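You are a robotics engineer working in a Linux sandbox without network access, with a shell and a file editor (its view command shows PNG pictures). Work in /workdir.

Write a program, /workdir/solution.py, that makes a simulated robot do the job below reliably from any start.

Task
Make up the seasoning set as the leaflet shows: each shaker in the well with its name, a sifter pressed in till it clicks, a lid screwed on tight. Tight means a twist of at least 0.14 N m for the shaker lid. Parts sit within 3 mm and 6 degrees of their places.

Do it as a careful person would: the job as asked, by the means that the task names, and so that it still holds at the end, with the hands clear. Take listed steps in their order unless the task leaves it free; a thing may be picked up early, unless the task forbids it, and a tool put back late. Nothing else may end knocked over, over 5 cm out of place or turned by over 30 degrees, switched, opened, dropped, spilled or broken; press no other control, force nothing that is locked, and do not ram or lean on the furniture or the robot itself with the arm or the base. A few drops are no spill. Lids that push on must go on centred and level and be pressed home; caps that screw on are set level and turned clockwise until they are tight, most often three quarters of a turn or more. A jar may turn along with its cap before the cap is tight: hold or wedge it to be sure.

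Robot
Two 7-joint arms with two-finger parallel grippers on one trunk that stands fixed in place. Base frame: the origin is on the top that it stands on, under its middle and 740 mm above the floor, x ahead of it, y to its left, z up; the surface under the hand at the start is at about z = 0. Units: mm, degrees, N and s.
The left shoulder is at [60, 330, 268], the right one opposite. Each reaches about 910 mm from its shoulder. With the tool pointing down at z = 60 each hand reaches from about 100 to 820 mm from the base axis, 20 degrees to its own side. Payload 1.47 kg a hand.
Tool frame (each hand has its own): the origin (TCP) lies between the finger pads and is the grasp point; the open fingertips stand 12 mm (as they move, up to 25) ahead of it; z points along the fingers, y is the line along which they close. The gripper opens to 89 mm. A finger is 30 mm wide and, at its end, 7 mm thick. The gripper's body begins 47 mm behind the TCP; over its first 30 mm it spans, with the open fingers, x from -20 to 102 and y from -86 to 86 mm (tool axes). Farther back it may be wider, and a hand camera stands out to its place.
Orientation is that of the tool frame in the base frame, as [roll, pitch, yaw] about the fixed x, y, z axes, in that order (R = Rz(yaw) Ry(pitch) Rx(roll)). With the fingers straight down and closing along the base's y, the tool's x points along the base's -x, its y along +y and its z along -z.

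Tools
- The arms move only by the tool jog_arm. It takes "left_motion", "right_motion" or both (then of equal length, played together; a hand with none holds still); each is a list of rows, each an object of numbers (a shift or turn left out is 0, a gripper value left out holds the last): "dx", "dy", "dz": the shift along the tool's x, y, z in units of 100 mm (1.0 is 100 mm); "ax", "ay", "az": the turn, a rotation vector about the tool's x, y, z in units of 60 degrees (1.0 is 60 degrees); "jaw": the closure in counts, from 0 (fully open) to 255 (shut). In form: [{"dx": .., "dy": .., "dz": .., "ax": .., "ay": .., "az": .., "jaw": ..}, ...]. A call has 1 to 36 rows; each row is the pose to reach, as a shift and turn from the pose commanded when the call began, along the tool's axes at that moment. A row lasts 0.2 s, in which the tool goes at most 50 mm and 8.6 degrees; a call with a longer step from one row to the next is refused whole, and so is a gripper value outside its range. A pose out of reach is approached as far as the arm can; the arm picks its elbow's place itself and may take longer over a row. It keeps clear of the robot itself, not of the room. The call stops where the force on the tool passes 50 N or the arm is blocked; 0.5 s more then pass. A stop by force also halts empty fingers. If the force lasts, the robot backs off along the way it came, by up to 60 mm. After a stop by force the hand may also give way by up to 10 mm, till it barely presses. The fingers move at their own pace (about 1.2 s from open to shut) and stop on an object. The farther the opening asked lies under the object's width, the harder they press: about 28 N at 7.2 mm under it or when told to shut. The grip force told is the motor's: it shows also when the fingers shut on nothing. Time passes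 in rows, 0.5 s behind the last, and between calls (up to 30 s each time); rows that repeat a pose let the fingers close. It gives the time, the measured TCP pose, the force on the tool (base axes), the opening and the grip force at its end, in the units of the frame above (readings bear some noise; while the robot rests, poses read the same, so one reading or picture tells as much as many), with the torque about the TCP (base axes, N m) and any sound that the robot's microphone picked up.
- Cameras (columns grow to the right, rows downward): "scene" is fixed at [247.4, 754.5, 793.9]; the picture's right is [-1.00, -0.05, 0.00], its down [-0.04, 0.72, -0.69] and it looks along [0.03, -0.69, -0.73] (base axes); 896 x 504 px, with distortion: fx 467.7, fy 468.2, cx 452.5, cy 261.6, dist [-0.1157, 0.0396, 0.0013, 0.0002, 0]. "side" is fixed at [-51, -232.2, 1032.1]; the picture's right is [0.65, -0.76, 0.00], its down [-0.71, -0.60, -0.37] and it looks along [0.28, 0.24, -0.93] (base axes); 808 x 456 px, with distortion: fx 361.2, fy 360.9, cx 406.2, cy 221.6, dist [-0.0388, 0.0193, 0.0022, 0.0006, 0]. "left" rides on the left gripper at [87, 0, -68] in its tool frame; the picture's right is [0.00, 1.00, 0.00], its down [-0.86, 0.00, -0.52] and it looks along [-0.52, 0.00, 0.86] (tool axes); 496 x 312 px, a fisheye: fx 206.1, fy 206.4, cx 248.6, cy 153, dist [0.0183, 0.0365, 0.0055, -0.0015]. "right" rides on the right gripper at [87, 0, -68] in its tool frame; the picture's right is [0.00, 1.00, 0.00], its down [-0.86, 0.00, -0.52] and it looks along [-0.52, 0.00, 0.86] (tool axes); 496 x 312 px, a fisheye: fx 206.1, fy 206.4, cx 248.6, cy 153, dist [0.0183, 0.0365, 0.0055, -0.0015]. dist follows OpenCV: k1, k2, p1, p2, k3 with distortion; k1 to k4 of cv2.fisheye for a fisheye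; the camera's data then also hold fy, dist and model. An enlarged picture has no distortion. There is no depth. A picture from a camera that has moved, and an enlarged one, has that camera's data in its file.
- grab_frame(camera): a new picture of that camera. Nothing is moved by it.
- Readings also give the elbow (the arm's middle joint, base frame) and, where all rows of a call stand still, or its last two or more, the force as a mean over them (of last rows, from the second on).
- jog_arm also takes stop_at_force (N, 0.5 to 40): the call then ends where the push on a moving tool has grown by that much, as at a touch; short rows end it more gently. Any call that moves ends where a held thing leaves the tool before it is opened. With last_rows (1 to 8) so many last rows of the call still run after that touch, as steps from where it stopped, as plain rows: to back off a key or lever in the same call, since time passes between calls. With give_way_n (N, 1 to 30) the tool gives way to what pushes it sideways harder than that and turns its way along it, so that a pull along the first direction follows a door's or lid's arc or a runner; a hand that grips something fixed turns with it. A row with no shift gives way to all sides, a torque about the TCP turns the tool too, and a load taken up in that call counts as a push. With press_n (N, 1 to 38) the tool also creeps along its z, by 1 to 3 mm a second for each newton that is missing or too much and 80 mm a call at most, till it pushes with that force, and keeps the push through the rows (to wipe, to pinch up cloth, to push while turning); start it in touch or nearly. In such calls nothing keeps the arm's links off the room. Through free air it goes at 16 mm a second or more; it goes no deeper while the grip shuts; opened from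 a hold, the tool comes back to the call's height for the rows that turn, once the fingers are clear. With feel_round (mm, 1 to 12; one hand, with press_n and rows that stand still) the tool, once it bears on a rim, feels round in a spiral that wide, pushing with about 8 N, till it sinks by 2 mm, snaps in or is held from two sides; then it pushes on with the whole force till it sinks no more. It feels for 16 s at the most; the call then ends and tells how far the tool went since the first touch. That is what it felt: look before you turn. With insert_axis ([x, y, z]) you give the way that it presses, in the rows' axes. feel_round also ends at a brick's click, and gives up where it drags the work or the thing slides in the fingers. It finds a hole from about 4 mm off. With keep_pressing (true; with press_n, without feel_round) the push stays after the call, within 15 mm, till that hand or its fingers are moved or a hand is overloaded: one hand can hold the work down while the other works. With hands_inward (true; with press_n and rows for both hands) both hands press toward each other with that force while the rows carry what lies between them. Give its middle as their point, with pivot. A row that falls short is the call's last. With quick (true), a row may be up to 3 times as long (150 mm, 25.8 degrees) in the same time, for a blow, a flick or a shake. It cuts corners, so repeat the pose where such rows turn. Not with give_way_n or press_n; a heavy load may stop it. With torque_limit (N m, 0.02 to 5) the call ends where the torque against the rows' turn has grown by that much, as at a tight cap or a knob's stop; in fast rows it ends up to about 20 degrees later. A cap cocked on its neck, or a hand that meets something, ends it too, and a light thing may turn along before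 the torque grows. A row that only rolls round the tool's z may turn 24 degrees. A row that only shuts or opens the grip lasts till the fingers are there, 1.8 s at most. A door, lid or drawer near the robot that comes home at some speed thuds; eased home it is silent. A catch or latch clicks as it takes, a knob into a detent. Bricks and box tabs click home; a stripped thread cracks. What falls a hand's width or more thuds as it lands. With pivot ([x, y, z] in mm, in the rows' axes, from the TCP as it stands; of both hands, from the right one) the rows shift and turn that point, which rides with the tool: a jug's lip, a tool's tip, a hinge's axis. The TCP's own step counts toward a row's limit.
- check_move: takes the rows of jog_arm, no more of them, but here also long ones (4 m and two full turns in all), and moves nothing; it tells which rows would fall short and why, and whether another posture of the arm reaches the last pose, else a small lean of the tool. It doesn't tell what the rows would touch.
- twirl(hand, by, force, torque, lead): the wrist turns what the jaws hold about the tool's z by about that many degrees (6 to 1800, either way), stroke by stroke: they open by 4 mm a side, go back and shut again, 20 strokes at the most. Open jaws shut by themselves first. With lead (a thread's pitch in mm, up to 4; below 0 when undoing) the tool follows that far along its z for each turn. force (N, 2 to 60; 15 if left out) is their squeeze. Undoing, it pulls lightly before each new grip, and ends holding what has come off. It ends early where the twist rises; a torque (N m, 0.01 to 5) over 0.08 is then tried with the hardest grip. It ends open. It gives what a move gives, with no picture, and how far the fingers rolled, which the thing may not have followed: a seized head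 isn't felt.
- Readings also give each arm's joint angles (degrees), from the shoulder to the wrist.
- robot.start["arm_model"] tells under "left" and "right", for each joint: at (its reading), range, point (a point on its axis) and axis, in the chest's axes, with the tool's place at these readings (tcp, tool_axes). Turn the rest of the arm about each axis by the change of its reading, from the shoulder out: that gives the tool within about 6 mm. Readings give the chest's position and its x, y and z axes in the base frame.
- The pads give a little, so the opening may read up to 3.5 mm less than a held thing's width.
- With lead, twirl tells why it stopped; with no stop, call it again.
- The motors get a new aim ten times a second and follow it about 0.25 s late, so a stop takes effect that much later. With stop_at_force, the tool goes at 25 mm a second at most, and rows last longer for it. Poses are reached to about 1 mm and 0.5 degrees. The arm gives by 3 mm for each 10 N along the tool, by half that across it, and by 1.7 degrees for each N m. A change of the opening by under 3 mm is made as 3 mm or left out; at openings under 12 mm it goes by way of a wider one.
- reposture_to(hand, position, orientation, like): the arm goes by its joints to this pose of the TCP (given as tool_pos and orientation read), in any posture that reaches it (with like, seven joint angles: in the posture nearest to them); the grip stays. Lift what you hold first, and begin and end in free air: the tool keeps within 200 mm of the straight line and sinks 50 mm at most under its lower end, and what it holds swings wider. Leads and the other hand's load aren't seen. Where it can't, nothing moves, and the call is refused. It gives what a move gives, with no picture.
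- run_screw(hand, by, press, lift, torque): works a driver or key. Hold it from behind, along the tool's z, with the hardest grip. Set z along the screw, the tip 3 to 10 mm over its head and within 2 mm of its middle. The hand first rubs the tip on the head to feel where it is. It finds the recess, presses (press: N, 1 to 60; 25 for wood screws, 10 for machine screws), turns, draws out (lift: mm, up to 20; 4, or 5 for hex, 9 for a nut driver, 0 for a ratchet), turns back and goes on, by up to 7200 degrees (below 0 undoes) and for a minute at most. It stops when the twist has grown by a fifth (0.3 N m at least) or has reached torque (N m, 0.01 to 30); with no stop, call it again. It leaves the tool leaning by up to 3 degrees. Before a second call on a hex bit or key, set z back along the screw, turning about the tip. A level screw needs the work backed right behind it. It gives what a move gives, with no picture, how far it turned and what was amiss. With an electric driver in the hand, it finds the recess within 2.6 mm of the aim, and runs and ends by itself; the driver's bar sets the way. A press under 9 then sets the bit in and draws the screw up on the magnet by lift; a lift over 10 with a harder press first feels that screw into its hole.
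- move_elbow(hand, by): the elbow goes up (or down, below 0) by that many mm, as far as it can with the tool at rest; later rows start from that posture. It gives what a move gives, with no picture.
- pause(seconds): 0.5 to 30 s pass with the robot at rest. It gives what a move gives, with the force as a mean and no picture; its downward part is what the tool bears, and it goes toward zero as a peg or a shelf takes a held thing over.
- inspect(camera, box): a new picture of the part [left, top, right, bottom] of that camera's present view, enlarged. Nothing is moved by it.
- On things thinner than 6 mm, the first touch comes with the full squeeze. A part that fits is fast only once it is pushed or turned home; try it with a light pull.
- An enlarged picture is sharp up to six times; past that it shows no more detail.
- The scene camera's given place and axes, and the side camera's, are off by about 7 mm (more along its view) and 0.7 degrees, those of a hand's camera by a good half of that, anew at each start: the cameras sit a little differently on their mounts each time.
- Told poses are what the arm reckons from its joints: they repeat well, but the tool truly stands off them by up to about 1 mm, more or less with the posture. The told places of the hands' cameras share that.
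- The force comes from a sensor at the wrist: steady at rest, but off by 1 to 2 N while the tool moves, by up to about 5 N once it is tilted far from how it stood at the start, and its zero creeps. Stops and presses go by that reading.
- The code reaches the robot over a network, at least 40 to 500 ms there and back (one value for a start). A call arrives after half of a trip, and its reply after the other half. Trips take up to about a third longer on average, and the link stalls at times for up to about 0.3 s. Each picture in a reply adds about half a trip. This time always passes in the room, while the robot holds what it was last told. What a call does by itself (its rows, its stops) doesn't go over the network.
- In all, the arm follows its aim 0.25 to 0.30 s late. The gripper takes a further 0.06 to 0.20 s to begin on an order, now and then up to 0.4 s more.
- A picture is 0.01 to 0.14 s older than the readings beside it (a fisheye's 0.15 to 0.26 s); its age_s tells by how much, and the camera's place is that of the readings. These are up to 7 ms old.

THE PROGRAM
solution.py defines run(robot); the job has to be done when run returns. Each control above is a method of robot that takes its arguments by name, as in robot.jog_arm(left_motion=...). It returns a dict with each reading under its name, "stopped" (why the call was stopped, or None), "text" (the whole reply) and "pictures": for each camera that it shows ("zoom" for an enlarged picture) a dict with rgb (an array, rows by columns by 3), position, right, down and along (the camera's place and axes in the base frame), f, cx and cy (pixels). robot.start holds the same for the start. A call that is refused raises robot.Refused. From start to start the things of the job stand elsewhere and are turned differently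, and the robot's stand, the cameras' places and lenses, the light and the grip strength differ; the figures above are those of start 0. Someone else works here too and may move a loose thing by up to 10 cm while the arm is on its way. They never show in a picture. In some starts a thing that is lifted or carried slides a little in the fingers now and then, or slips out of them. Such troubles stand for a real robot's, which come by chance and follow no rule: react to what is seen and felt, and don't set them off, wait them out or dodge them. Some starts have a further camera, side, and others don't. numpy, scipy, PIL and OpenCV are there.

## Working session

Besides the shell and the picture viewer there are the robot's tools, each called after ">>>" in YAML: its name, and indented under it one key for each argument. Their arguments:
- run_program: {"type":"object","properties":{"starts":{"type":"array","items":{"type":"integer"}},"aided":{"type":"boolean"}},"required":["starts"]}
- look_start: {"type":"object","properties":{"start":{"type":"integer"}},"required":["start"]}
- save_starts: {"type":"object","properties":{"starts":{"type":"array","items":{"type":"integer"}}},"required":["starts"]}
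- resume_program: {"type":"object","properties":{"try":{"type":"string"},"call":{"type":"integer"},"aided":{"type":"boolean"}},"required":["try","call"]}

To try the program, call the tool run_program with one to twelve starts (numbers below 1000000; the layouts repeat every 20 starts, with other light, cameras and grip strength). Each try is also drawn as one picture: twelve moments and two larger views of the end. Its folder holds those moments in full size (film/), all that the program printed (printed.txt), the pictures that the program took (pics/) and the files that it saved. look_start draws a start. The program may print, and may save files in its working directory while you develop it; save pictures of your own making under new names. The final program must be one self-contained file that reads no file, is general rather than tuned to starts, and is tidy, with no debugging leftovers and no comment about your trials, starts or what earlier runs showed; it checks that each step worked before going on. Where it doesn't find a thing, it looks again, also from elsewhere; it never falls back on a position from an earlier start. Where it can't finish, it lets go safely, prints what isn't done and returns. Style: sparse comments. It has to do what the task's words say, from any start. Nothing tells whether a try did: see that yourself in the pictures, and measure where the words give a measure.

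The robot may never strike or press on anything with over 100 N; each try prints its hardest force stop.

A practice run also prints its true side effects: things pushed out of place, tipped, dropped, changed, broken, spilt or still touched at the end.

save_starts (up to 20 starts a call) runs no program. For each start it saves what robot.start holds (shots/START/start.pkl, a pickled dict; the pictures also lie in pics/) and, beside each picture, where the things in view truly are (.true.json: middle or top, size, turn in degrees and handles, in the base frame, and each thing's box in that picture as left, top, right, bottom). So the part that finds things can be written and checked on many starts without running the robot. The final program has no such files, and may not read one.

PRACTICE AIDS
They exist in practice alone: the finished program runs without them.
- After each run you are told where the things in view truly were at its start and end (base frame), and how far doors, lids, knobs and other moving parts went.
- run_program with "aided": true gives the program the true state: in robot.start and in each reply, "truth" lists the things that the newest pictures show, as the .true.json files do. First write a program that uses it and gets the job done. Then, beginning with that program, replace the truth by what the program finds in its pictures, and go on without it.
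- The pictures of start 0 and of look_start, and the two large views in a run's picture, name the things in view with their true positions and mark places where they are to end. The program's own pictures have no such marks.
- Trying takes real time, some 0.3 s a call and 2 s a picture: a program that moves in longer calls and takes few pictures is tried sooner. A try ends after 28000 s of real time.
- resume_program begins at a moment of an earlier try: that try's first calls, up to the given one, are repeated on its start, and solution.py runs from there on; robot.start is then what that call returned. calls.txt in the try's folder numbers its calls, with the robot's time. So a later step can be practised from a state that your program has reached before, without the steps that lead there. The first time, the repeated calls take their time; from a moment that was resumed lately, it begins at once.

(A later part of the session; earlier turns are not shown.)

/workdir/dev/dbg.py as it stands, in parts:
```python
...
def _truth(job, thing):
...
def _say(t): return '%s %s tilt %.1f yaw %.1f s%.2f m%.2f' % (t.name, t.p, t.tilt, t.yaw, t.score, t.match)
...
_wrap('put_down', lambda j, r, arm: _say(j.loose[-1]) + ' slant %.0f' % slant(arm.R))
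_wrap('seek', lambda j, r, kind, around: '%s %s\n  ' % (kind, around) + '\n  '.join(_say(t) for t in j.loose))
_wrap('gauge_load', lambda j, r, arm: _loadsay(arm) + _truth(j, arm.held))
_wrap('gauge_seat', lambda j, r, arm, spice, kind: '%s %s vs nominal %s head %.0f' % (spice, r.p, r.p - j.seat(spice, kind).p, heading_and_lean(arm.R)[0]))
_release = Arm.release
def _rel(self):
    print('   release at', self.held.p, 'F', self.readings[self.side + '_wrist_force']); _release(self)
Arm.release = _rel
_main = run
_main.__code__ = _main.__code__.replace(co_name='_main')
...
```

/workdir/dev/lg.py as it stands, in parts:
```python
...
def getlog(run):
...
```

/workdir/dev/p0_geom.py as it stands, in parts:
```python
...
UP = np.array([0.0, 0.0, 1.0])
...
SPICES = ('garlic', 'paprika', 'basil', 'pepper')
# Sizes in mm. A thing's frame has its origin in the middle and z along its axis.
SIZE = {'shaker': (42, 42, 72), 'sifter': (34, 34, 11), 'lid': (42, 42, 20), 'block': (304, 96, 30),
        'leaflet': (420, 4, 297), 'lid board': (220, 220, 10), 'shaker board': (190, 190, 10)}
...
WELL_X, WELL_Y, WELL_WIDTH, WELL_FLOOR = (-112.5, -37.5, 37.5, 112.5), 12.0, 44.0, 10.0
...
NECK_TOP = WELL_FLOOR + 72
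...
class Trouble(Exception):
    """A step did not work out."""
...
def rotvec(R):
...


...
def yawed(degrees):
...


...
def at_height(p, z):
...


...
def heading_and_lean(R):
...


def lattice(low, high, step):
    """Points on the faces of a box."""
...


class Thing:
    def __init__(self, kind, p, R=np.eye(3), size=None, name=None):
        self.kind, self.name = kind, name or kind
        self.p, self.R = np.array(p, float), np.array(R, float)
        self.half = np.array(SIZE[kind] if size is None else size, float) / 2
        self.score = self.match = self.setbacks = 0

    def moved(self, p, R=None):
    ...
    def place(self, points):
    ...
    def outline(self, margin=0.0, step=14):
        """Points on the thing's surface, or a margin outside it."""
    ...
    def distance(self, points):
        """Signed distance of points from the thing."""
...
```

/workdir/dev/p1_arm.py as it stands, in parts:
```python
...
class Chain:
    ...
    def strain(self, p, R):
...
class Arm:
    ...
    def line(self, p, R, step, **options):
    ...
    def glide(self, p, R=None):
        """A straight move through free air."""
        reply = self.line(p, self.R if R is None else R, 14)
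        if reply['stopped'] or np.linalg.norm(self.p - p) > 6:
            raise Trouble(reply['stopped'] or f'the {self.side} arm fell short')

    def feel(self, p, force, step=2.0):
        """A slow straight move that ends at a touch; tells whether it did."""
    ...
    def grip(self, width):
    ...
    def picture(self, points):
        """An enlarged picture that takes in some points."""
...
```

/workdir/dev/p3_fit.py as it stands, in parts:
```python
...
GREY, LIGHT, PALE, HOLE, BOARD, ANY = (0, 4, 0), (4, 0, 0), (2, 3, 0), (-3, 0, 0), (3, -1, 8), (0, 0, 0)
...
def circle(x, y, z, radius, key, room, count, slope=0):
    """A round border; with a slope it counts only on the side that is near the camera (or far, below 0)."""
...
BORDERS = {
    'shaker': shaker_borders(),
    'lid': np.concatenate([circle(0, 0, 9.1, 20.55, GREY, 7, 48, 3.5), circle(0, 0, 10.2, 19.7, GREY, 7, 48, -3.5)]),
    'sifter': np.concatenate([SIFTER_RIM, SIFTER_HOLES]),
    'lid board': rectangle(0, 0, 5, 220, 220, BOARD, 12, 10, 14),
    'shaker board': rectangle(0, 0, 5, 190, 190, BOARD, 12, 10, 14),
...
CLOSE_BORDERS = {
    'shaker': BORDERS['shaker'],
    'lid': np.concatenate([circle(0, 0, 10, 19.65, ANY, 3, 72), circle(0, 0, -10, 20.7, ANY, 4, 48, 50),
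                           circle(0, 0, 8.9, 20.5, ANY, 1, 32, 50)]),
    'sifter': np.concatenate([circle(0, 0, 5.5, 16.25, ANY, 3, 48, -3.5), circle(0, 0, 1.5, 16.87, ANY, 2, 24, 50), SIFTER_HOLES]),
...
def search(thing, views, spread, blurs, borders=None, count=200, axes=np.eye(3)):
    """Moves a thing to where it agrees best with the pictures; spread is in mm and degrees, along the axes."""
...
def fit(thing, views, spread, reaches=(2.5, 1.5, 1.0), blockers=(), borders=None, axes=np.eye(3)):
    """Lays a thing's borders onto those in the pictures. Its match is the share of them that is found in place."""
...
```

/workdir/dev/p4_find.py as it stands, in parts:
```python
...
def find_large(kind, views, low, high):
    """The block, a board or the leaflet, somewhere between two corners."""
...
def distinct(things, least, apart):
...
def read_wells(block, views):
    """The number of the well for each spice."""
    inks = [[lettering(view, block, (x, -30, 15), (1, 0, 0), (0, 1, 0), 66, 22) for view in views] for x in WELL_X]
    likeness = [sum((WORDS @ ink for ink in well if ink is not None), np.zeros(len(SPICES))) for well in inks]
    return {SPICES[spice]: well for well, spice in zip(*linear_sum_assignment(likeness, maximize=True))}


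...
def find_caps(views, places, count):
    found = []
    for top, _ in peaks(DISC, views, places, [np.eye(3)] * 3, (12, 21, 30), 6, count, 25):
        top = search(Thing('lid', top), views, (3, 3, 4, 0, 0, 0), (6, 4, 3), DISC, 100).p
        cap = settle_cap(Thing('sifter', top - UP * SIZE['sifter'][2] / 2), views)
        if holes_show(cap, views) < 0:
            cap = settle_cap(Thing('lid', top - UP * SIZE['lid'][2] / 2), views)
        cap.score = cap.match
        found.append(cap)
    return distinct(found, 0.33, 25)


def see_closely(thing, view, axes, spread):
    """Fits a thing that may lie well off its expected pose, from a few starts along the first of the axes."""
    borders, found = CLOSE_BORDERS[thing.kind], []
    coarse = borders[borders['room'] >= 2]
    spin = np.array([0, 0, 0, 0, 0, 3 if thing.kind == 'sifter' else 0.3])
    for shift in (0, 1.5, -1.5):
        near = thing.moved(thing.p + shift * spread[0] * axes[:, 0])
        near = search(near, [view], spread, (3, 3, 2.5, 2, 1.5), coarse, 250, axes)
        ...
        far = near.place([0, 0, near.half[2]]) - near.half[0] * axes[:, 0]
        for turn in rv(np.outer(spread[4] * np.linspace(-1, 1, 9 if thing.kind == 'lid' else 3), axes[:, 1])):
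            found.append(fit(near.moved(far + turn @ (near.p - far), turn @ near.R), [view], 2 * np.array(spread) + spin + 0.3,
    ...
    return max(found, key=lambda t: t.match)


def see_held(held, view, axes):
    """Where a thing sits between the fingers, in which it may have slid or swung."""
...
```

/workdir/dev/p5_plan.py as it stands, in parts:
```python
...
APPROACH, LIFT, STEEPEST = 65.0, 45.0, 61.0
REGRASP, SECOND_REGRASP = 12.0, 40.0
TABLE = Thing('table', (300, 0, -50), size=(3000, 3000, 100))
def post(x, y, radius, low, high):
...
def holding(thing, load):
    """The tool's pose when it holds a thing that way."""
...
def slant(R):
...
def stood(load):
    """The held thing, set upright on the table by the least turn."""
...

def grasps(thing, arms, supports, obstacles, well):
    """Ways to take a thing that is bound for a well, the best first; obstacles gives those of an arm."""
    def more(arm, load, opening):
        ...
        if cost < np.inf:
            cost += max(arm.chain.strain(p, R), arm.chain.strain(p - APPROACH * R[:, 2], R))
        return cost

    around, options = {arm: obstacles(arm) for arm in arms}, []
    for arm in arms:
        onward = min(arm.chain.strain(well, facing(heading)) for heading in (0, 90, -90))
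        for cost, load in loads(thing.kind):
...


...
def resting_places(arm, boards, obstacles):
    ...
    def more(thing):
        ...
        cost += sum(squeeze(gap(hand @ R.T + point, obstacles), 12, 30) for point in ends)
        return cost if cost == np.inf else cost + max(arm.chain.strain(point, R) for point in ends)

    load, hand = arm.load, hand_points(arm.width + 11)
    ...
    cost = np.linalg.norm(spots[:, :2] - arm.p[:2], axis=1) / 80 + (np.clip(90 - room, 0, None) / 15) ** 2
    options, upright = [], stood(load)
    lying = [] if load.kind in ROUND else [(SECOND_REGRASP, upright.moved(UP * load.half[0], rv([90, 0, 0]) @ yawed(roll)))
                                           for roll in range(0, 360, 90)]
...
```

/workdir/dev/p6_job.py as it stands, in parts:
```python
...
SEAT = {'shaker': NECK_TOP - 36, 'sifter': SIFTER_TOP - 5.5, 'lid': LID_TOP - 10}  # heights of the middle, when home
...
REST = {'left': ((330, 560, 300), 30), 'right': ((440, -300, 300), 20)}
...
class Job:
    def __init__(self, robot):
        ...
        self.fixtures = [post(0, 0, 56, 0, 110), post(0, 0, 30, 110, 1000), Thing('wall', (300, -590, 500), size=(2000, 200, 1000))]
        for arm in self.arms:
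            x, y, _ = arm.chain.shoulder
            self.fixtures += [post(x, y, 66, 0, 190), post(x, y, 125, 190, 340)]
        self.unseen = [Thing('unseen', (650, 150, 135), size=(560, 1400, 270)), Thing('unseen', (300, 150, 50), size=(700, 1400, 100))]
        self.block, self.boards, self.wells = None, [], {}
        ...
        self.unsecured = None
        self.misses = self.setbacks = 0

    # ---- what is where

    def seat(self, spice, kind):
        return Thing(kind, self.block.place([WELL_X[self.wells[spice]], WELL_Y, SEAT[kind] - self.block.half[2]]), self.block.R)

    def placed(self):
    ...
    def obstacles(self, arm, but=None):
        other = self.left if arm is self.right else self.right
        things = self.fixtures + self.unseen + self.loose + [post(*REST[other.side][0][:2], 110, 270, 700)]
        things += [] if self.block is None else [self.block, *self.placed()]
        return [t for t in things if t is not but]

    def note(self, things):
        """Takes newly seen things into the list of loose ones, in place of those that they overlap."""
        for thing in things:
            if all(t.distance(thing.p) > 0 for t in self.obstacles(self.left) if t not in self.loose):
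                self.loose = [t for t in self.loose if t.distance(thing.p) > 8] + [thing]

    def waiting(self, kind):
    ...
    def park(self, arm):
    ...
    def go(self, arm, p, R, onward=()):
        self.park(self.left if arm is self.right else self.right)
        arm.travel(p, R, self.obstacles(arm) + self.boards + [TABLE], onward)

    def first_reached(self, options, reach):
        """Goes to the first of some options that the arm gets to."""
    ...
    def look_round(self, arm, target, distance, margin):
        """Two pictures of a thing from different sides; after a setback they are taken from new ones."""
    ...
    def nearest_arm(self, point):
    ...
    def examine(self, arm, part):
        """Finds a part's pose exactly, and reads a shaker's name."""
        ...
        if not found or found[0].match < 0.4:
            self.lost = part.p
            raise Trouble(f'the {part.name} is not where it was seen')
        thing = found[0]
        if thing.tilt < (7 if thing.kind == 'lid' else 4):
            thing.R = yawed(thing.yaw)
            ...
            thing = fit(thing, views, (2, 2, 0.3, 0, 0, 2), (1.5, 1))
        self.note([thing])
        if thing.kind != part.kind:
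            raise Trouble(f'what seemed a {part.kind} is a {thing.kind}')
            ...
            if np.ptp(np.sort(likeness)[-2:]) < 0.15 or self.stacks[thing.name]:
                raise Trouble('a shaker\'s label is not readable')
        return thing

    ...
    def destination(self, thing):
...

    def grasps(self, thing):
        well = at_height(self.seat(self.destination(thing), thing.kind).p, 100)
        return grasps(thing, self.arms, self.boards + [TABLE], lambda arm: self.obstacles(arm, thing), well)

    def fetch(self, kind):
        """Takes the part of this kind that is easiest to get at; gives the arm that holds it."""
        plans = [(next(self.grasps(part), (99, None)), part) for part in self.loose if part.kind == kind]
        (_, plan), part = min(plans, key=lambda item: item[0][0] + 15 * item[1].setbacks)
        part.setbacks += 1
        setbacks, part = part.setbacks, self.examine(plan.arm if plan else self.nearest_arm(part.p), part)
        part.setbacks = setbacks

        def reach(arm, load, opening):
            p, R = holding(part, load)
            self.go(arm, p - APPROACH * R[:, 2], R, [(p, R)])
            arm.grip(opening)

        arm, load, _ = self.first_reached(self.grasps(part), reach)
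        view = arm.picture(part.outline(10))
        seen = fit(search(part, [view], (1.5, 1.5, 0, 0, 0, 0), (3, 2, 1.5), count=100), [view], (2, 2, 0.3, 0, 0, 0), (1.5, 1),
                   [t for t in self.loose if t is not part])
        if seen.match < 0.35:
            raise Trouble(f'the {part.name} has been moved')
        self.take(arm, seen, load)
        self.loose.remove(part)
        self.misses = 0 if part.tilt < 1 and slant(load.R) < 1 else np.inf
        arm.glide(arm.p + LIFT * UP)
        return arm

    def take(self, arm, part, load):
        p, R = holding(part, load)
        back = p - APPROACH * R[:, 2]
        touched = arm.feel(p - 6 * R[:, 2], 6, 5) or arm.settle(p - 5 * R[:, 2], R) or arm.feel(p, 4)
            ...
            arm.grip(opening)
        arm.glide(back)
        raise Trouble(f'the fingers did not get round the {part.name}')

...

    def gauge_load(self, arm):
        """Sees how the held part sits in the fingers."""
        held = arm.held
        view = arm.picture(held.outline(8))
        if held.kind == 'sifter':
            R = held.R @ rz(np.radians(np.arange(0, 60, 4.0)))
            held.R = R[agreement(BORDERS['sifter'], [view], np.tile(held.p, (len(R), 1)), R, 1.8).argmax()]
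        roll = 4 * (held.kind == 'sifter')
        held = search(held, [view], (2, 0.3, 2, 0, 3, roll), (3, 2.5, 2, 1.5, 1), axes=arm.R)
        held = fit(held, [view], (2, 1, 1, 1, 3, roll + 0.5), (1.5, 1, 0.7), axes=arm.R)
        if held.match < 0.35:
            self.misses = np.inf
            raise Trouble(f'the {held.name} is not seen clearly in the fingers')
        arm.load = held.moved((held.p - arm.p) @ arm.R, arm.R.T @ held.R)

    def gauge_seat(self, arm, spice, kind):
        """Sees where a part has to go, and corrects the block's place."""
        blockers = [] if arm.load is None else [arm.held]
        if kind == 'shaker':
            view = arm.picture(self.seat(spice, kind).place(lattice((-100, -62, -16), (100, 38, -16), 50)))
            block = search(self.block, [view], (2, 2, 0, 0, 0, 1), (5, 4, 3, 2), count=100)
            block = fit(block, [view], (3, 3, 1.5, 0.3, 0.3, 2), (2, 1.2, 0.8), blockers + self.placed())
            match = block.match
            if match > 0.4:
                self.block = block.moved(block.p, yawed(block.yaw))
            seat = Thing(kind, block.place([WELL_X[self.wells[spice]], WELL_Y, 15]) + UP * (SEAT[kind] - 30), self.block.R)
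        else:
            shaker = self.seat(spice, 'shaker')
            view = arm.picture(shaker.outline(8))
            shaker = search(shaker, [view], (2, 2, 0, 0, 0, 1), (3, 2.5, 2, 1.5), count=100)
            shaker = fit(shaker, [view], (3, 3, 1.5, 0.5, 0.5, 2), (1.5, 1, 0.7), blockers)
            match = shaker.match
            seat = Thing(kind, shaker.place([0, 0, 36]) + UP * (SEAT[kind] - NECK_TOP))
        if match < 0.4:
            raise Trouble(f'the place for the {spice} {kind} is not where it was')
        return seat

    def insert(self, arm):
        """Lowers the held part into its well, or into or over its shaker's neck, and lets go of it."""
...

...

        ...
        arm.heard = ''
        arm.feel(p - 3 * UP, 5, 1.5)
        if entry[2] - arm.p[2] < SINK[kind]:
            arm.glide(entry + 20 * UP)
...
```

View /workdir/pics/m.png

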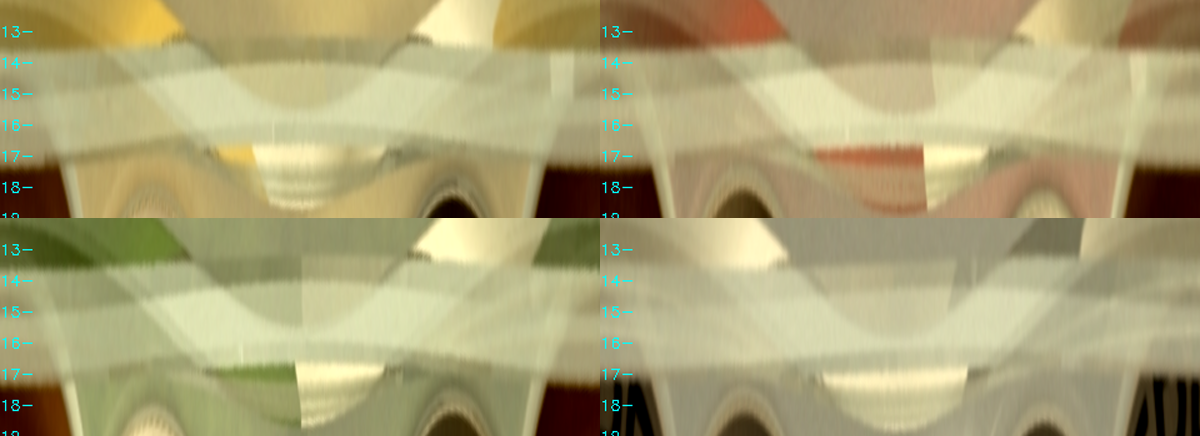

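```bash
cd /workdir/dev && python3 - <<'E'
import re
s=open('p3_fit.py').read()
s=s.replace('''    'shaker': BORDERS['shaker'],
''','''    'shaker': BORDERS['shaker'],
    'neck': np.concatenate([circle(0, 0, 0, 13.35, ANY, 2, 48), circle(0, 0, 0, 17, ANY, 2, 48)]),
''')
open('p3_fit.py','w').write(s)
s=open('p0_geom.py').read()
s=s.replace("'lid': (42, 42, 20), 'block'","'lid': (42, 42, 20), 'neck': (34, 34, 0), 'block'")
s=s.replace("self.score = self.match = self.setbacks = 0","self.score = self.match = 0.0")
open('p0_geom.py','w').write(s)
s=open('p1_arm.py').read()
s=s.replace('''        reply = self.line(p, self.R if R is None else R, 14)
        if reply['stopped'] or np.linalg.norm(self.p - p) > 6:
            raise Trouble(reply['stopped'] or f'the {self.side} arm fell short')
''','''        R = self.R if R is None else R
        for _ in range(2):
            stopped = self.line(p, R, 14)['stopped']
            if stopped:
                raise Trouble(stopped)
            if np.linalg.norm(self.p - p) < 4:
                return
        raise Trouble(f'the {self.side} arm fell short')
''')
open('p1_arm.py','w').write(s)
s=open('p4_find.py').read()
s=s.replace("    return distinct(found, 0.33, 25)","    return distinct([cap for cap in found if cap.tilt < 52], 0.33, 25)")
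s=s.replace("{SPICES[spice]: well for","{SPICES[spice]: int(well) for")
s=s.replace("9 if thing.kind == 'lid' else 3","9 if thing.kind == 'lid' else 3 if spread[4] else 1")
open('p4_find.py','w').write(s)

s=open('p5_plan.py').read()
s=s.replace("REGRASP, SECOND_REGRASP = 12.0, 40.0","REGRASP, SECOND_REGRASP = 18.0, 55.0")
s=s.replace('''def grasps(thing, arms, supports, obstacles, well):
    """Ways to take a thing that is bound for a well, the best first; obstacles gives those of an arm."""''','''def grasps(thing, around, supports, well, dislike):
    """Ways to take a thing that is bound for a well, the best first; around holds each arm's obstacles."""''')
s=s.replace('''            cost += max(arm.chain.strain(p, R), arm.chain.strain(p - APPROACH * R[:, 2], R))
        return cost

    around, options = {arm: obstacles(arm) for arm in arms}, []
    for arm in arms:
''','''            cost += max(arm.chain.strain(p, R), arm.chain.strain(p - APPROACH * R[:, 2], R)) + dislike(arm, p, R)
        return cost

    options = []
    for arm in around:
''')
s=s.replace('''        return cost if cost == np.inf else cost + max(arm.chain.strain(point, R) for point in ends)
''','''        return cost if cost == np.inf else cost + max(arm.chain.strain(point, R) for point in ends)
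''')
s=s.replace('''    options, upright = [], stood(load)
''','''    cost += np.clip(np.abs(np.linalg.norm((spots - arm.chain.shoulder)[:, :2], axis=1) - 430) - 130, 0, None) / 8
    options, upright = [], stood(load)
''')
open('p5_plan.py','w').write(s)

s=open('p6_job.py').read()
s=s.replace('''        for arm in self.arms:
            x, y, _ = arm.chain.shoulder
            self.fixtures += [post(x, y, 66, 0, 190), post(x, y, 125, 190, 340)]
''','''        self.fixtures += [post(*arm.chain.shoulder[:2], 66, 0, 340) for arm in self.arms]
''')
s=s.replace('''        self.misses = self.setbacks = 0
''','''        self.active = self.left
        self.failures = []  # the tool's poses for grasps that came to nothing
        self.misses = self.setbacks = 0
''')
s=s.replace('''        other = self.left if arm is self.right else self.right
        things = self.fixtures + self.unseen + self.loose + [post(*REST[other.side][0][:2], 110, 270, 700)]
''','''        other = self.other(arm)
        things = self.fixtures + self.unseen + self.loose
        things += [post(*other.chain.shoulder[:2], 122, 190, 340), post(*REST[other.side][0][:2], 110, 270, 700)]
''')
s=s.replace('''    def seat(self, spice, kind):''','''    def other(self, arm):
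        return self.left if arm is self.right else self.right

    def seat(self, spice, kind):''')
s=s.replace('''        """Takes newly seen things into the list of loose ones, in place of those that they overlap."""
        for thing in things:
            if all(t.distance(thing.p) > 0 for t in self.obstacles(self.left) if t not in self.loose):
                self.loose = [t for t in self.loose if t.distance(thing.p) > 8] + [thing]
''','''        """Takes things into the list of loose ones, unless something is known to be in their place."""
        for thing in things:
            if all(t.distance(thing.p) > (8 if t in self.loose else 0) for t in self.obstacles(self.left)):
                self.loose.append(thing)
''')
s=s.replace('''        self.park(self.left if arm is self.right else self.right)
''','''        self.park(self.other(arm))
        self.active = arm
''')
s=s.replace('''            self.lost = part.p
            raise Trouble(f'the {part.name} is not where it was seen')
''','''            self.lost = part.p
            self.failures.append((part.p, np.eye(3)))
            raise Trouble(f'the {part.name} is not where it was seen')
''')
s=s.replace("        self.note([thing])\n        if thing.kind != part.kind:","        self.loose = [t for t in self.loose if t.distance(thing.p) > 0] + [thing]\n        if thing.kind != part.kind:")
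s=s.replace('''                raise Trouble('a shaker\\'s label is not readable')''','''                thing.name = thing.kind
                self.failures.append((part.p, np.eye(3)))
                raise Trouble('a shaker\\'s label is not readable')''')
a=s.index("    def grasps(self, thing):"); b=s.index("    def take(self")
s=s[:a]+'''    def grasps(self, thing):
        def dislike(arm, p, R):
            return 1.5 * (arm is not self.active) + sum(
                (4 + 8 * (np.linalg.norm(rotvec(R.T @ tried)) < 25)) * (np.linalg.norm(p - place) < 30) for place, tried in self.failures)

        well = at_height(self.seat(self.destination(thing), thing.kind).p, 100)
        return grasps(thing, {arm: self.obstacles(arm, thing) for arm in self.arms}, self.boards + [TABLE], well, dislike)

    def fetch(self, kind):
        """Takes the part of this kind that is easiest to get at."""
        def reach(arm, load, opening):
            p, R = holding(part, load)
            self.go(arm, p - APPROACH * R[:, 2], R, [(p, R)])
            arm.grip(opening)

        plans = [(*next(self.grasps(part), (999, None)), part) for part in self.loose if part.kind == kind]
        _, plan, part = min(plans, key=lambda item: item[0])
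        part = self.examine(plan.arm if plan else self.nearest_arm(part.p), part)
        arm, load, _ = self.first_reached(self.grasps(part), reach)
        self.loose.remove(part)
        self.lost = part.p
        view = arm.picture(part.outline(10))
        seen = search(part, [view], (1.5, 1.5, 0, 0, 0, 0), (3, 2, 1.5), count=100)
        seen = fit(seen, [view], (2, 2, 0.3, 0, 0, 0), (1.5, 1), self.loose)
        if seen.match < 0.3:
            self.failures.append(holding(part, load))
            raise Trouble(f'the {part.name} has been moved')
        self.take(arm, seen, load)
        self.lost, self.misses = None, 0 if part.tilt < 1 and slant(load.R) < 1 else np.inf
        arm.glide(arm.p + LIFT * UP)

'''+s[b:]
s=s.replace('''        arm.glide(back)
        raise Trouble''','''        self.failures.append((p, R))
        arm.glide(back)
        raise Trouble''')
a=s.index("    def gauge_load"); b=s.index("    def insert(self")
s=s[:a]+'''    def gauge_load(self, arm):
        """Sees how the held part sits in the fingers."""
        held = see_held(arm.held, arm.picture(arm.held.outline(8)), arm.R)
        if held.match > 0.4:
            arm.load = held.moved((held.p - arm.p) @ arm.R, arm.R.T @ held.R)
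        if held.match < 0.4 or slant(arm.load.R) > (12 if held.kind == 'shaker' else 7):
            self.misses = np.inf
            raise Trouble(f'the {held.name} does not sit well in the fingers')

    def gauge_seat(self, arm, spice, kind):
        """Sees where a part has to go."""
        seat = self.seat(spice, kind)
        if kind == 'shaker':
            view = arm.picture(seat.place(lattice((-100, -62, -16), (100, 38, -16), 50)))
            seen = search(self.block, [view], (2, 2, 0, 0, 0, 1), (5, 4, 3, 2), count=100)
            seen = fit(seen, [view], (3, 3, 1.5, 0.3, 0.3, 2), (2, 1.2, 0.8), [arm.held] + self.placed())
            seat = Thing(kind, seen.place([WELL_X[self.wells[spice]], WELL_Y, 15]) + UP * (SEAT[kind] - 30), yawed(seen.yaw))
        else:
            mark = Thing('neck', at_height(seat.p, NECK_TOP)) if kind == 'sifter' else self.seat(spice, 'sifter')
            seen = see_closely(mark, arm.picture(mark.outline(12)), arm.R, (2, 2, 0.5, 0, 0, 0))
            seat.p += seen.p - mark.p
        if seen.match < 0.4:
            self.find_block(arm)
            raise Trouble(f'the place for the {spice} {kind} was not where it had been')
        self.block.p[:2] += (seat.p - self.seat(spice, kind).p)[:2]
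        return seat

    def find_block(self, arm):
        area = Thing('area', self.block.p + 90 * UP, self.block.R, (400, 250, 2))
        views = self.look_round(arm, area, 330, 0)
        block = find_large('block', views, self.block.p[:2] - 120, self.block.p[:2] + 120)
        if block is not None and block.match > 0.3:
            self.block = block

'''+s[b:]
s=s.replace("        arm.feel(p - 3 * UP, 5, 1.5)\n","        arm.feel(p - 3 * UP, 3.5, 1.5)\n")
open('p6_job.py','w').write(s)
s=open('dbg.py').read()
s=s.replace('''_release = Arm.release''','''_feel = Arm.feel
def _fl(self, p, force, step=2.0):
    r = _feel(self, p, force, step)
    if force == 3.5: print('   felt down to', self.held.p, 'short of goal', self.p - p, 'F', self.readings[self.side + '_wrist_force'], _truth(_J[0], self.held))
    return r
Arm.feel = _fl
_init = Job.__init__
def _ini(self, robot): _J.append(self); _init(self, robot)
Job.__init__ = _ini
_release = Arm.release''')
s=s.replace("Arm.release = _rel\n","")
s=s.replace("'%s %s vs nominal %s head %.0f' % (spice, r.p, r.p - j.seat(spice, kind).p, heading_and_lean(arm.R)[0])","'%s %s head %.0f' % (spice, r.p, heading_and_lean(arm.R)[0])")
s=s.replace("'\\n  '.join(_say(t) for t in j.loose))\n_wrap('gauge_load'","'\\n  '.join(_say(t) for t in j.loose[-2:]))\n_wrap('gauge_load'")
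open('dbg.py','w').write(s)
E
cat > t_a.py <<'E'
from lg import *
L=getlog('012')
for k,p,kind in ((379,(300.4,217.4),'neck'),(460,(307.6,139.7),'neck'),(535,(307.6,139.7),'neck'),(595,(315.2,68.4),'neck'),(680,(323,-8.1),'neck'),(731,(300.4,217.4),'sifter'),(795,(300.4,217.4),'sifter'),(1111,(307.6,141),'sifter')):
    e=L[k-1]; v=e['view']()
    for d in ((0,0),(3,-2),(-2,4)):
        t=see_closely(Thing(kind,(*np.add(p,d),82 if kind=='neck' else 80.5)),v,e['R'],(2,2,.5,0,0,0)); print(k,t.p,round(t.match,2),end=' | ')
    print()
E
python3 t_a.py; ./build.sh dbg.py
```

```text
379 [299.71 217.48  83.78] 0.62 | 379 [302.07 214.54  81.98] 0.25 | 379 [299.83 217.5   83.53] 0.64 | 
460 [307.32 139.85  82.4 ] 0.64 | 460 [307.36 139.85  82.28] 0.65 | 460 [307.32 139.85  82.41] 0.64 | 
535 [307.43 139.66  82.  ] 0.63 | 535 [307.47 139.68  81.88] 0.64 | 535 [307.43 139.66  81.99] 0.64 | 
595 [315.14  68.6   82.53] 0.67 | 595 [315.18  68.61  82.41] 0.68 | 595 [315.14  68.6   82.53] 0.68 | 
680 [324.15  -7.98  83.06] 0.59 | 680 [324.18  -7.97  83.13] 0.58 | 680 [324.2   -7.96  83.22] 0.58 | 
731 [300.55 218.16  81.7 ] 0.84 | 731 [300.56 218.16  81.67] 0.84 | 731 [300.49 218.16  81.89] 0.84 | 
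795 [300.82 216.21  82.34] 0.75 | 795 [300.82 216.21  82.33] 0.75 | 795 [300.8  216.19  82.25] 0.75 | 
1111 [308.23 142.89  82.03] 0.88 | 1111 [308.24 142.89  82.  ] 0.88 | 1111 [308.23 142.89  82.03] 0.88 | 
1494 /workdir/solution.py
```

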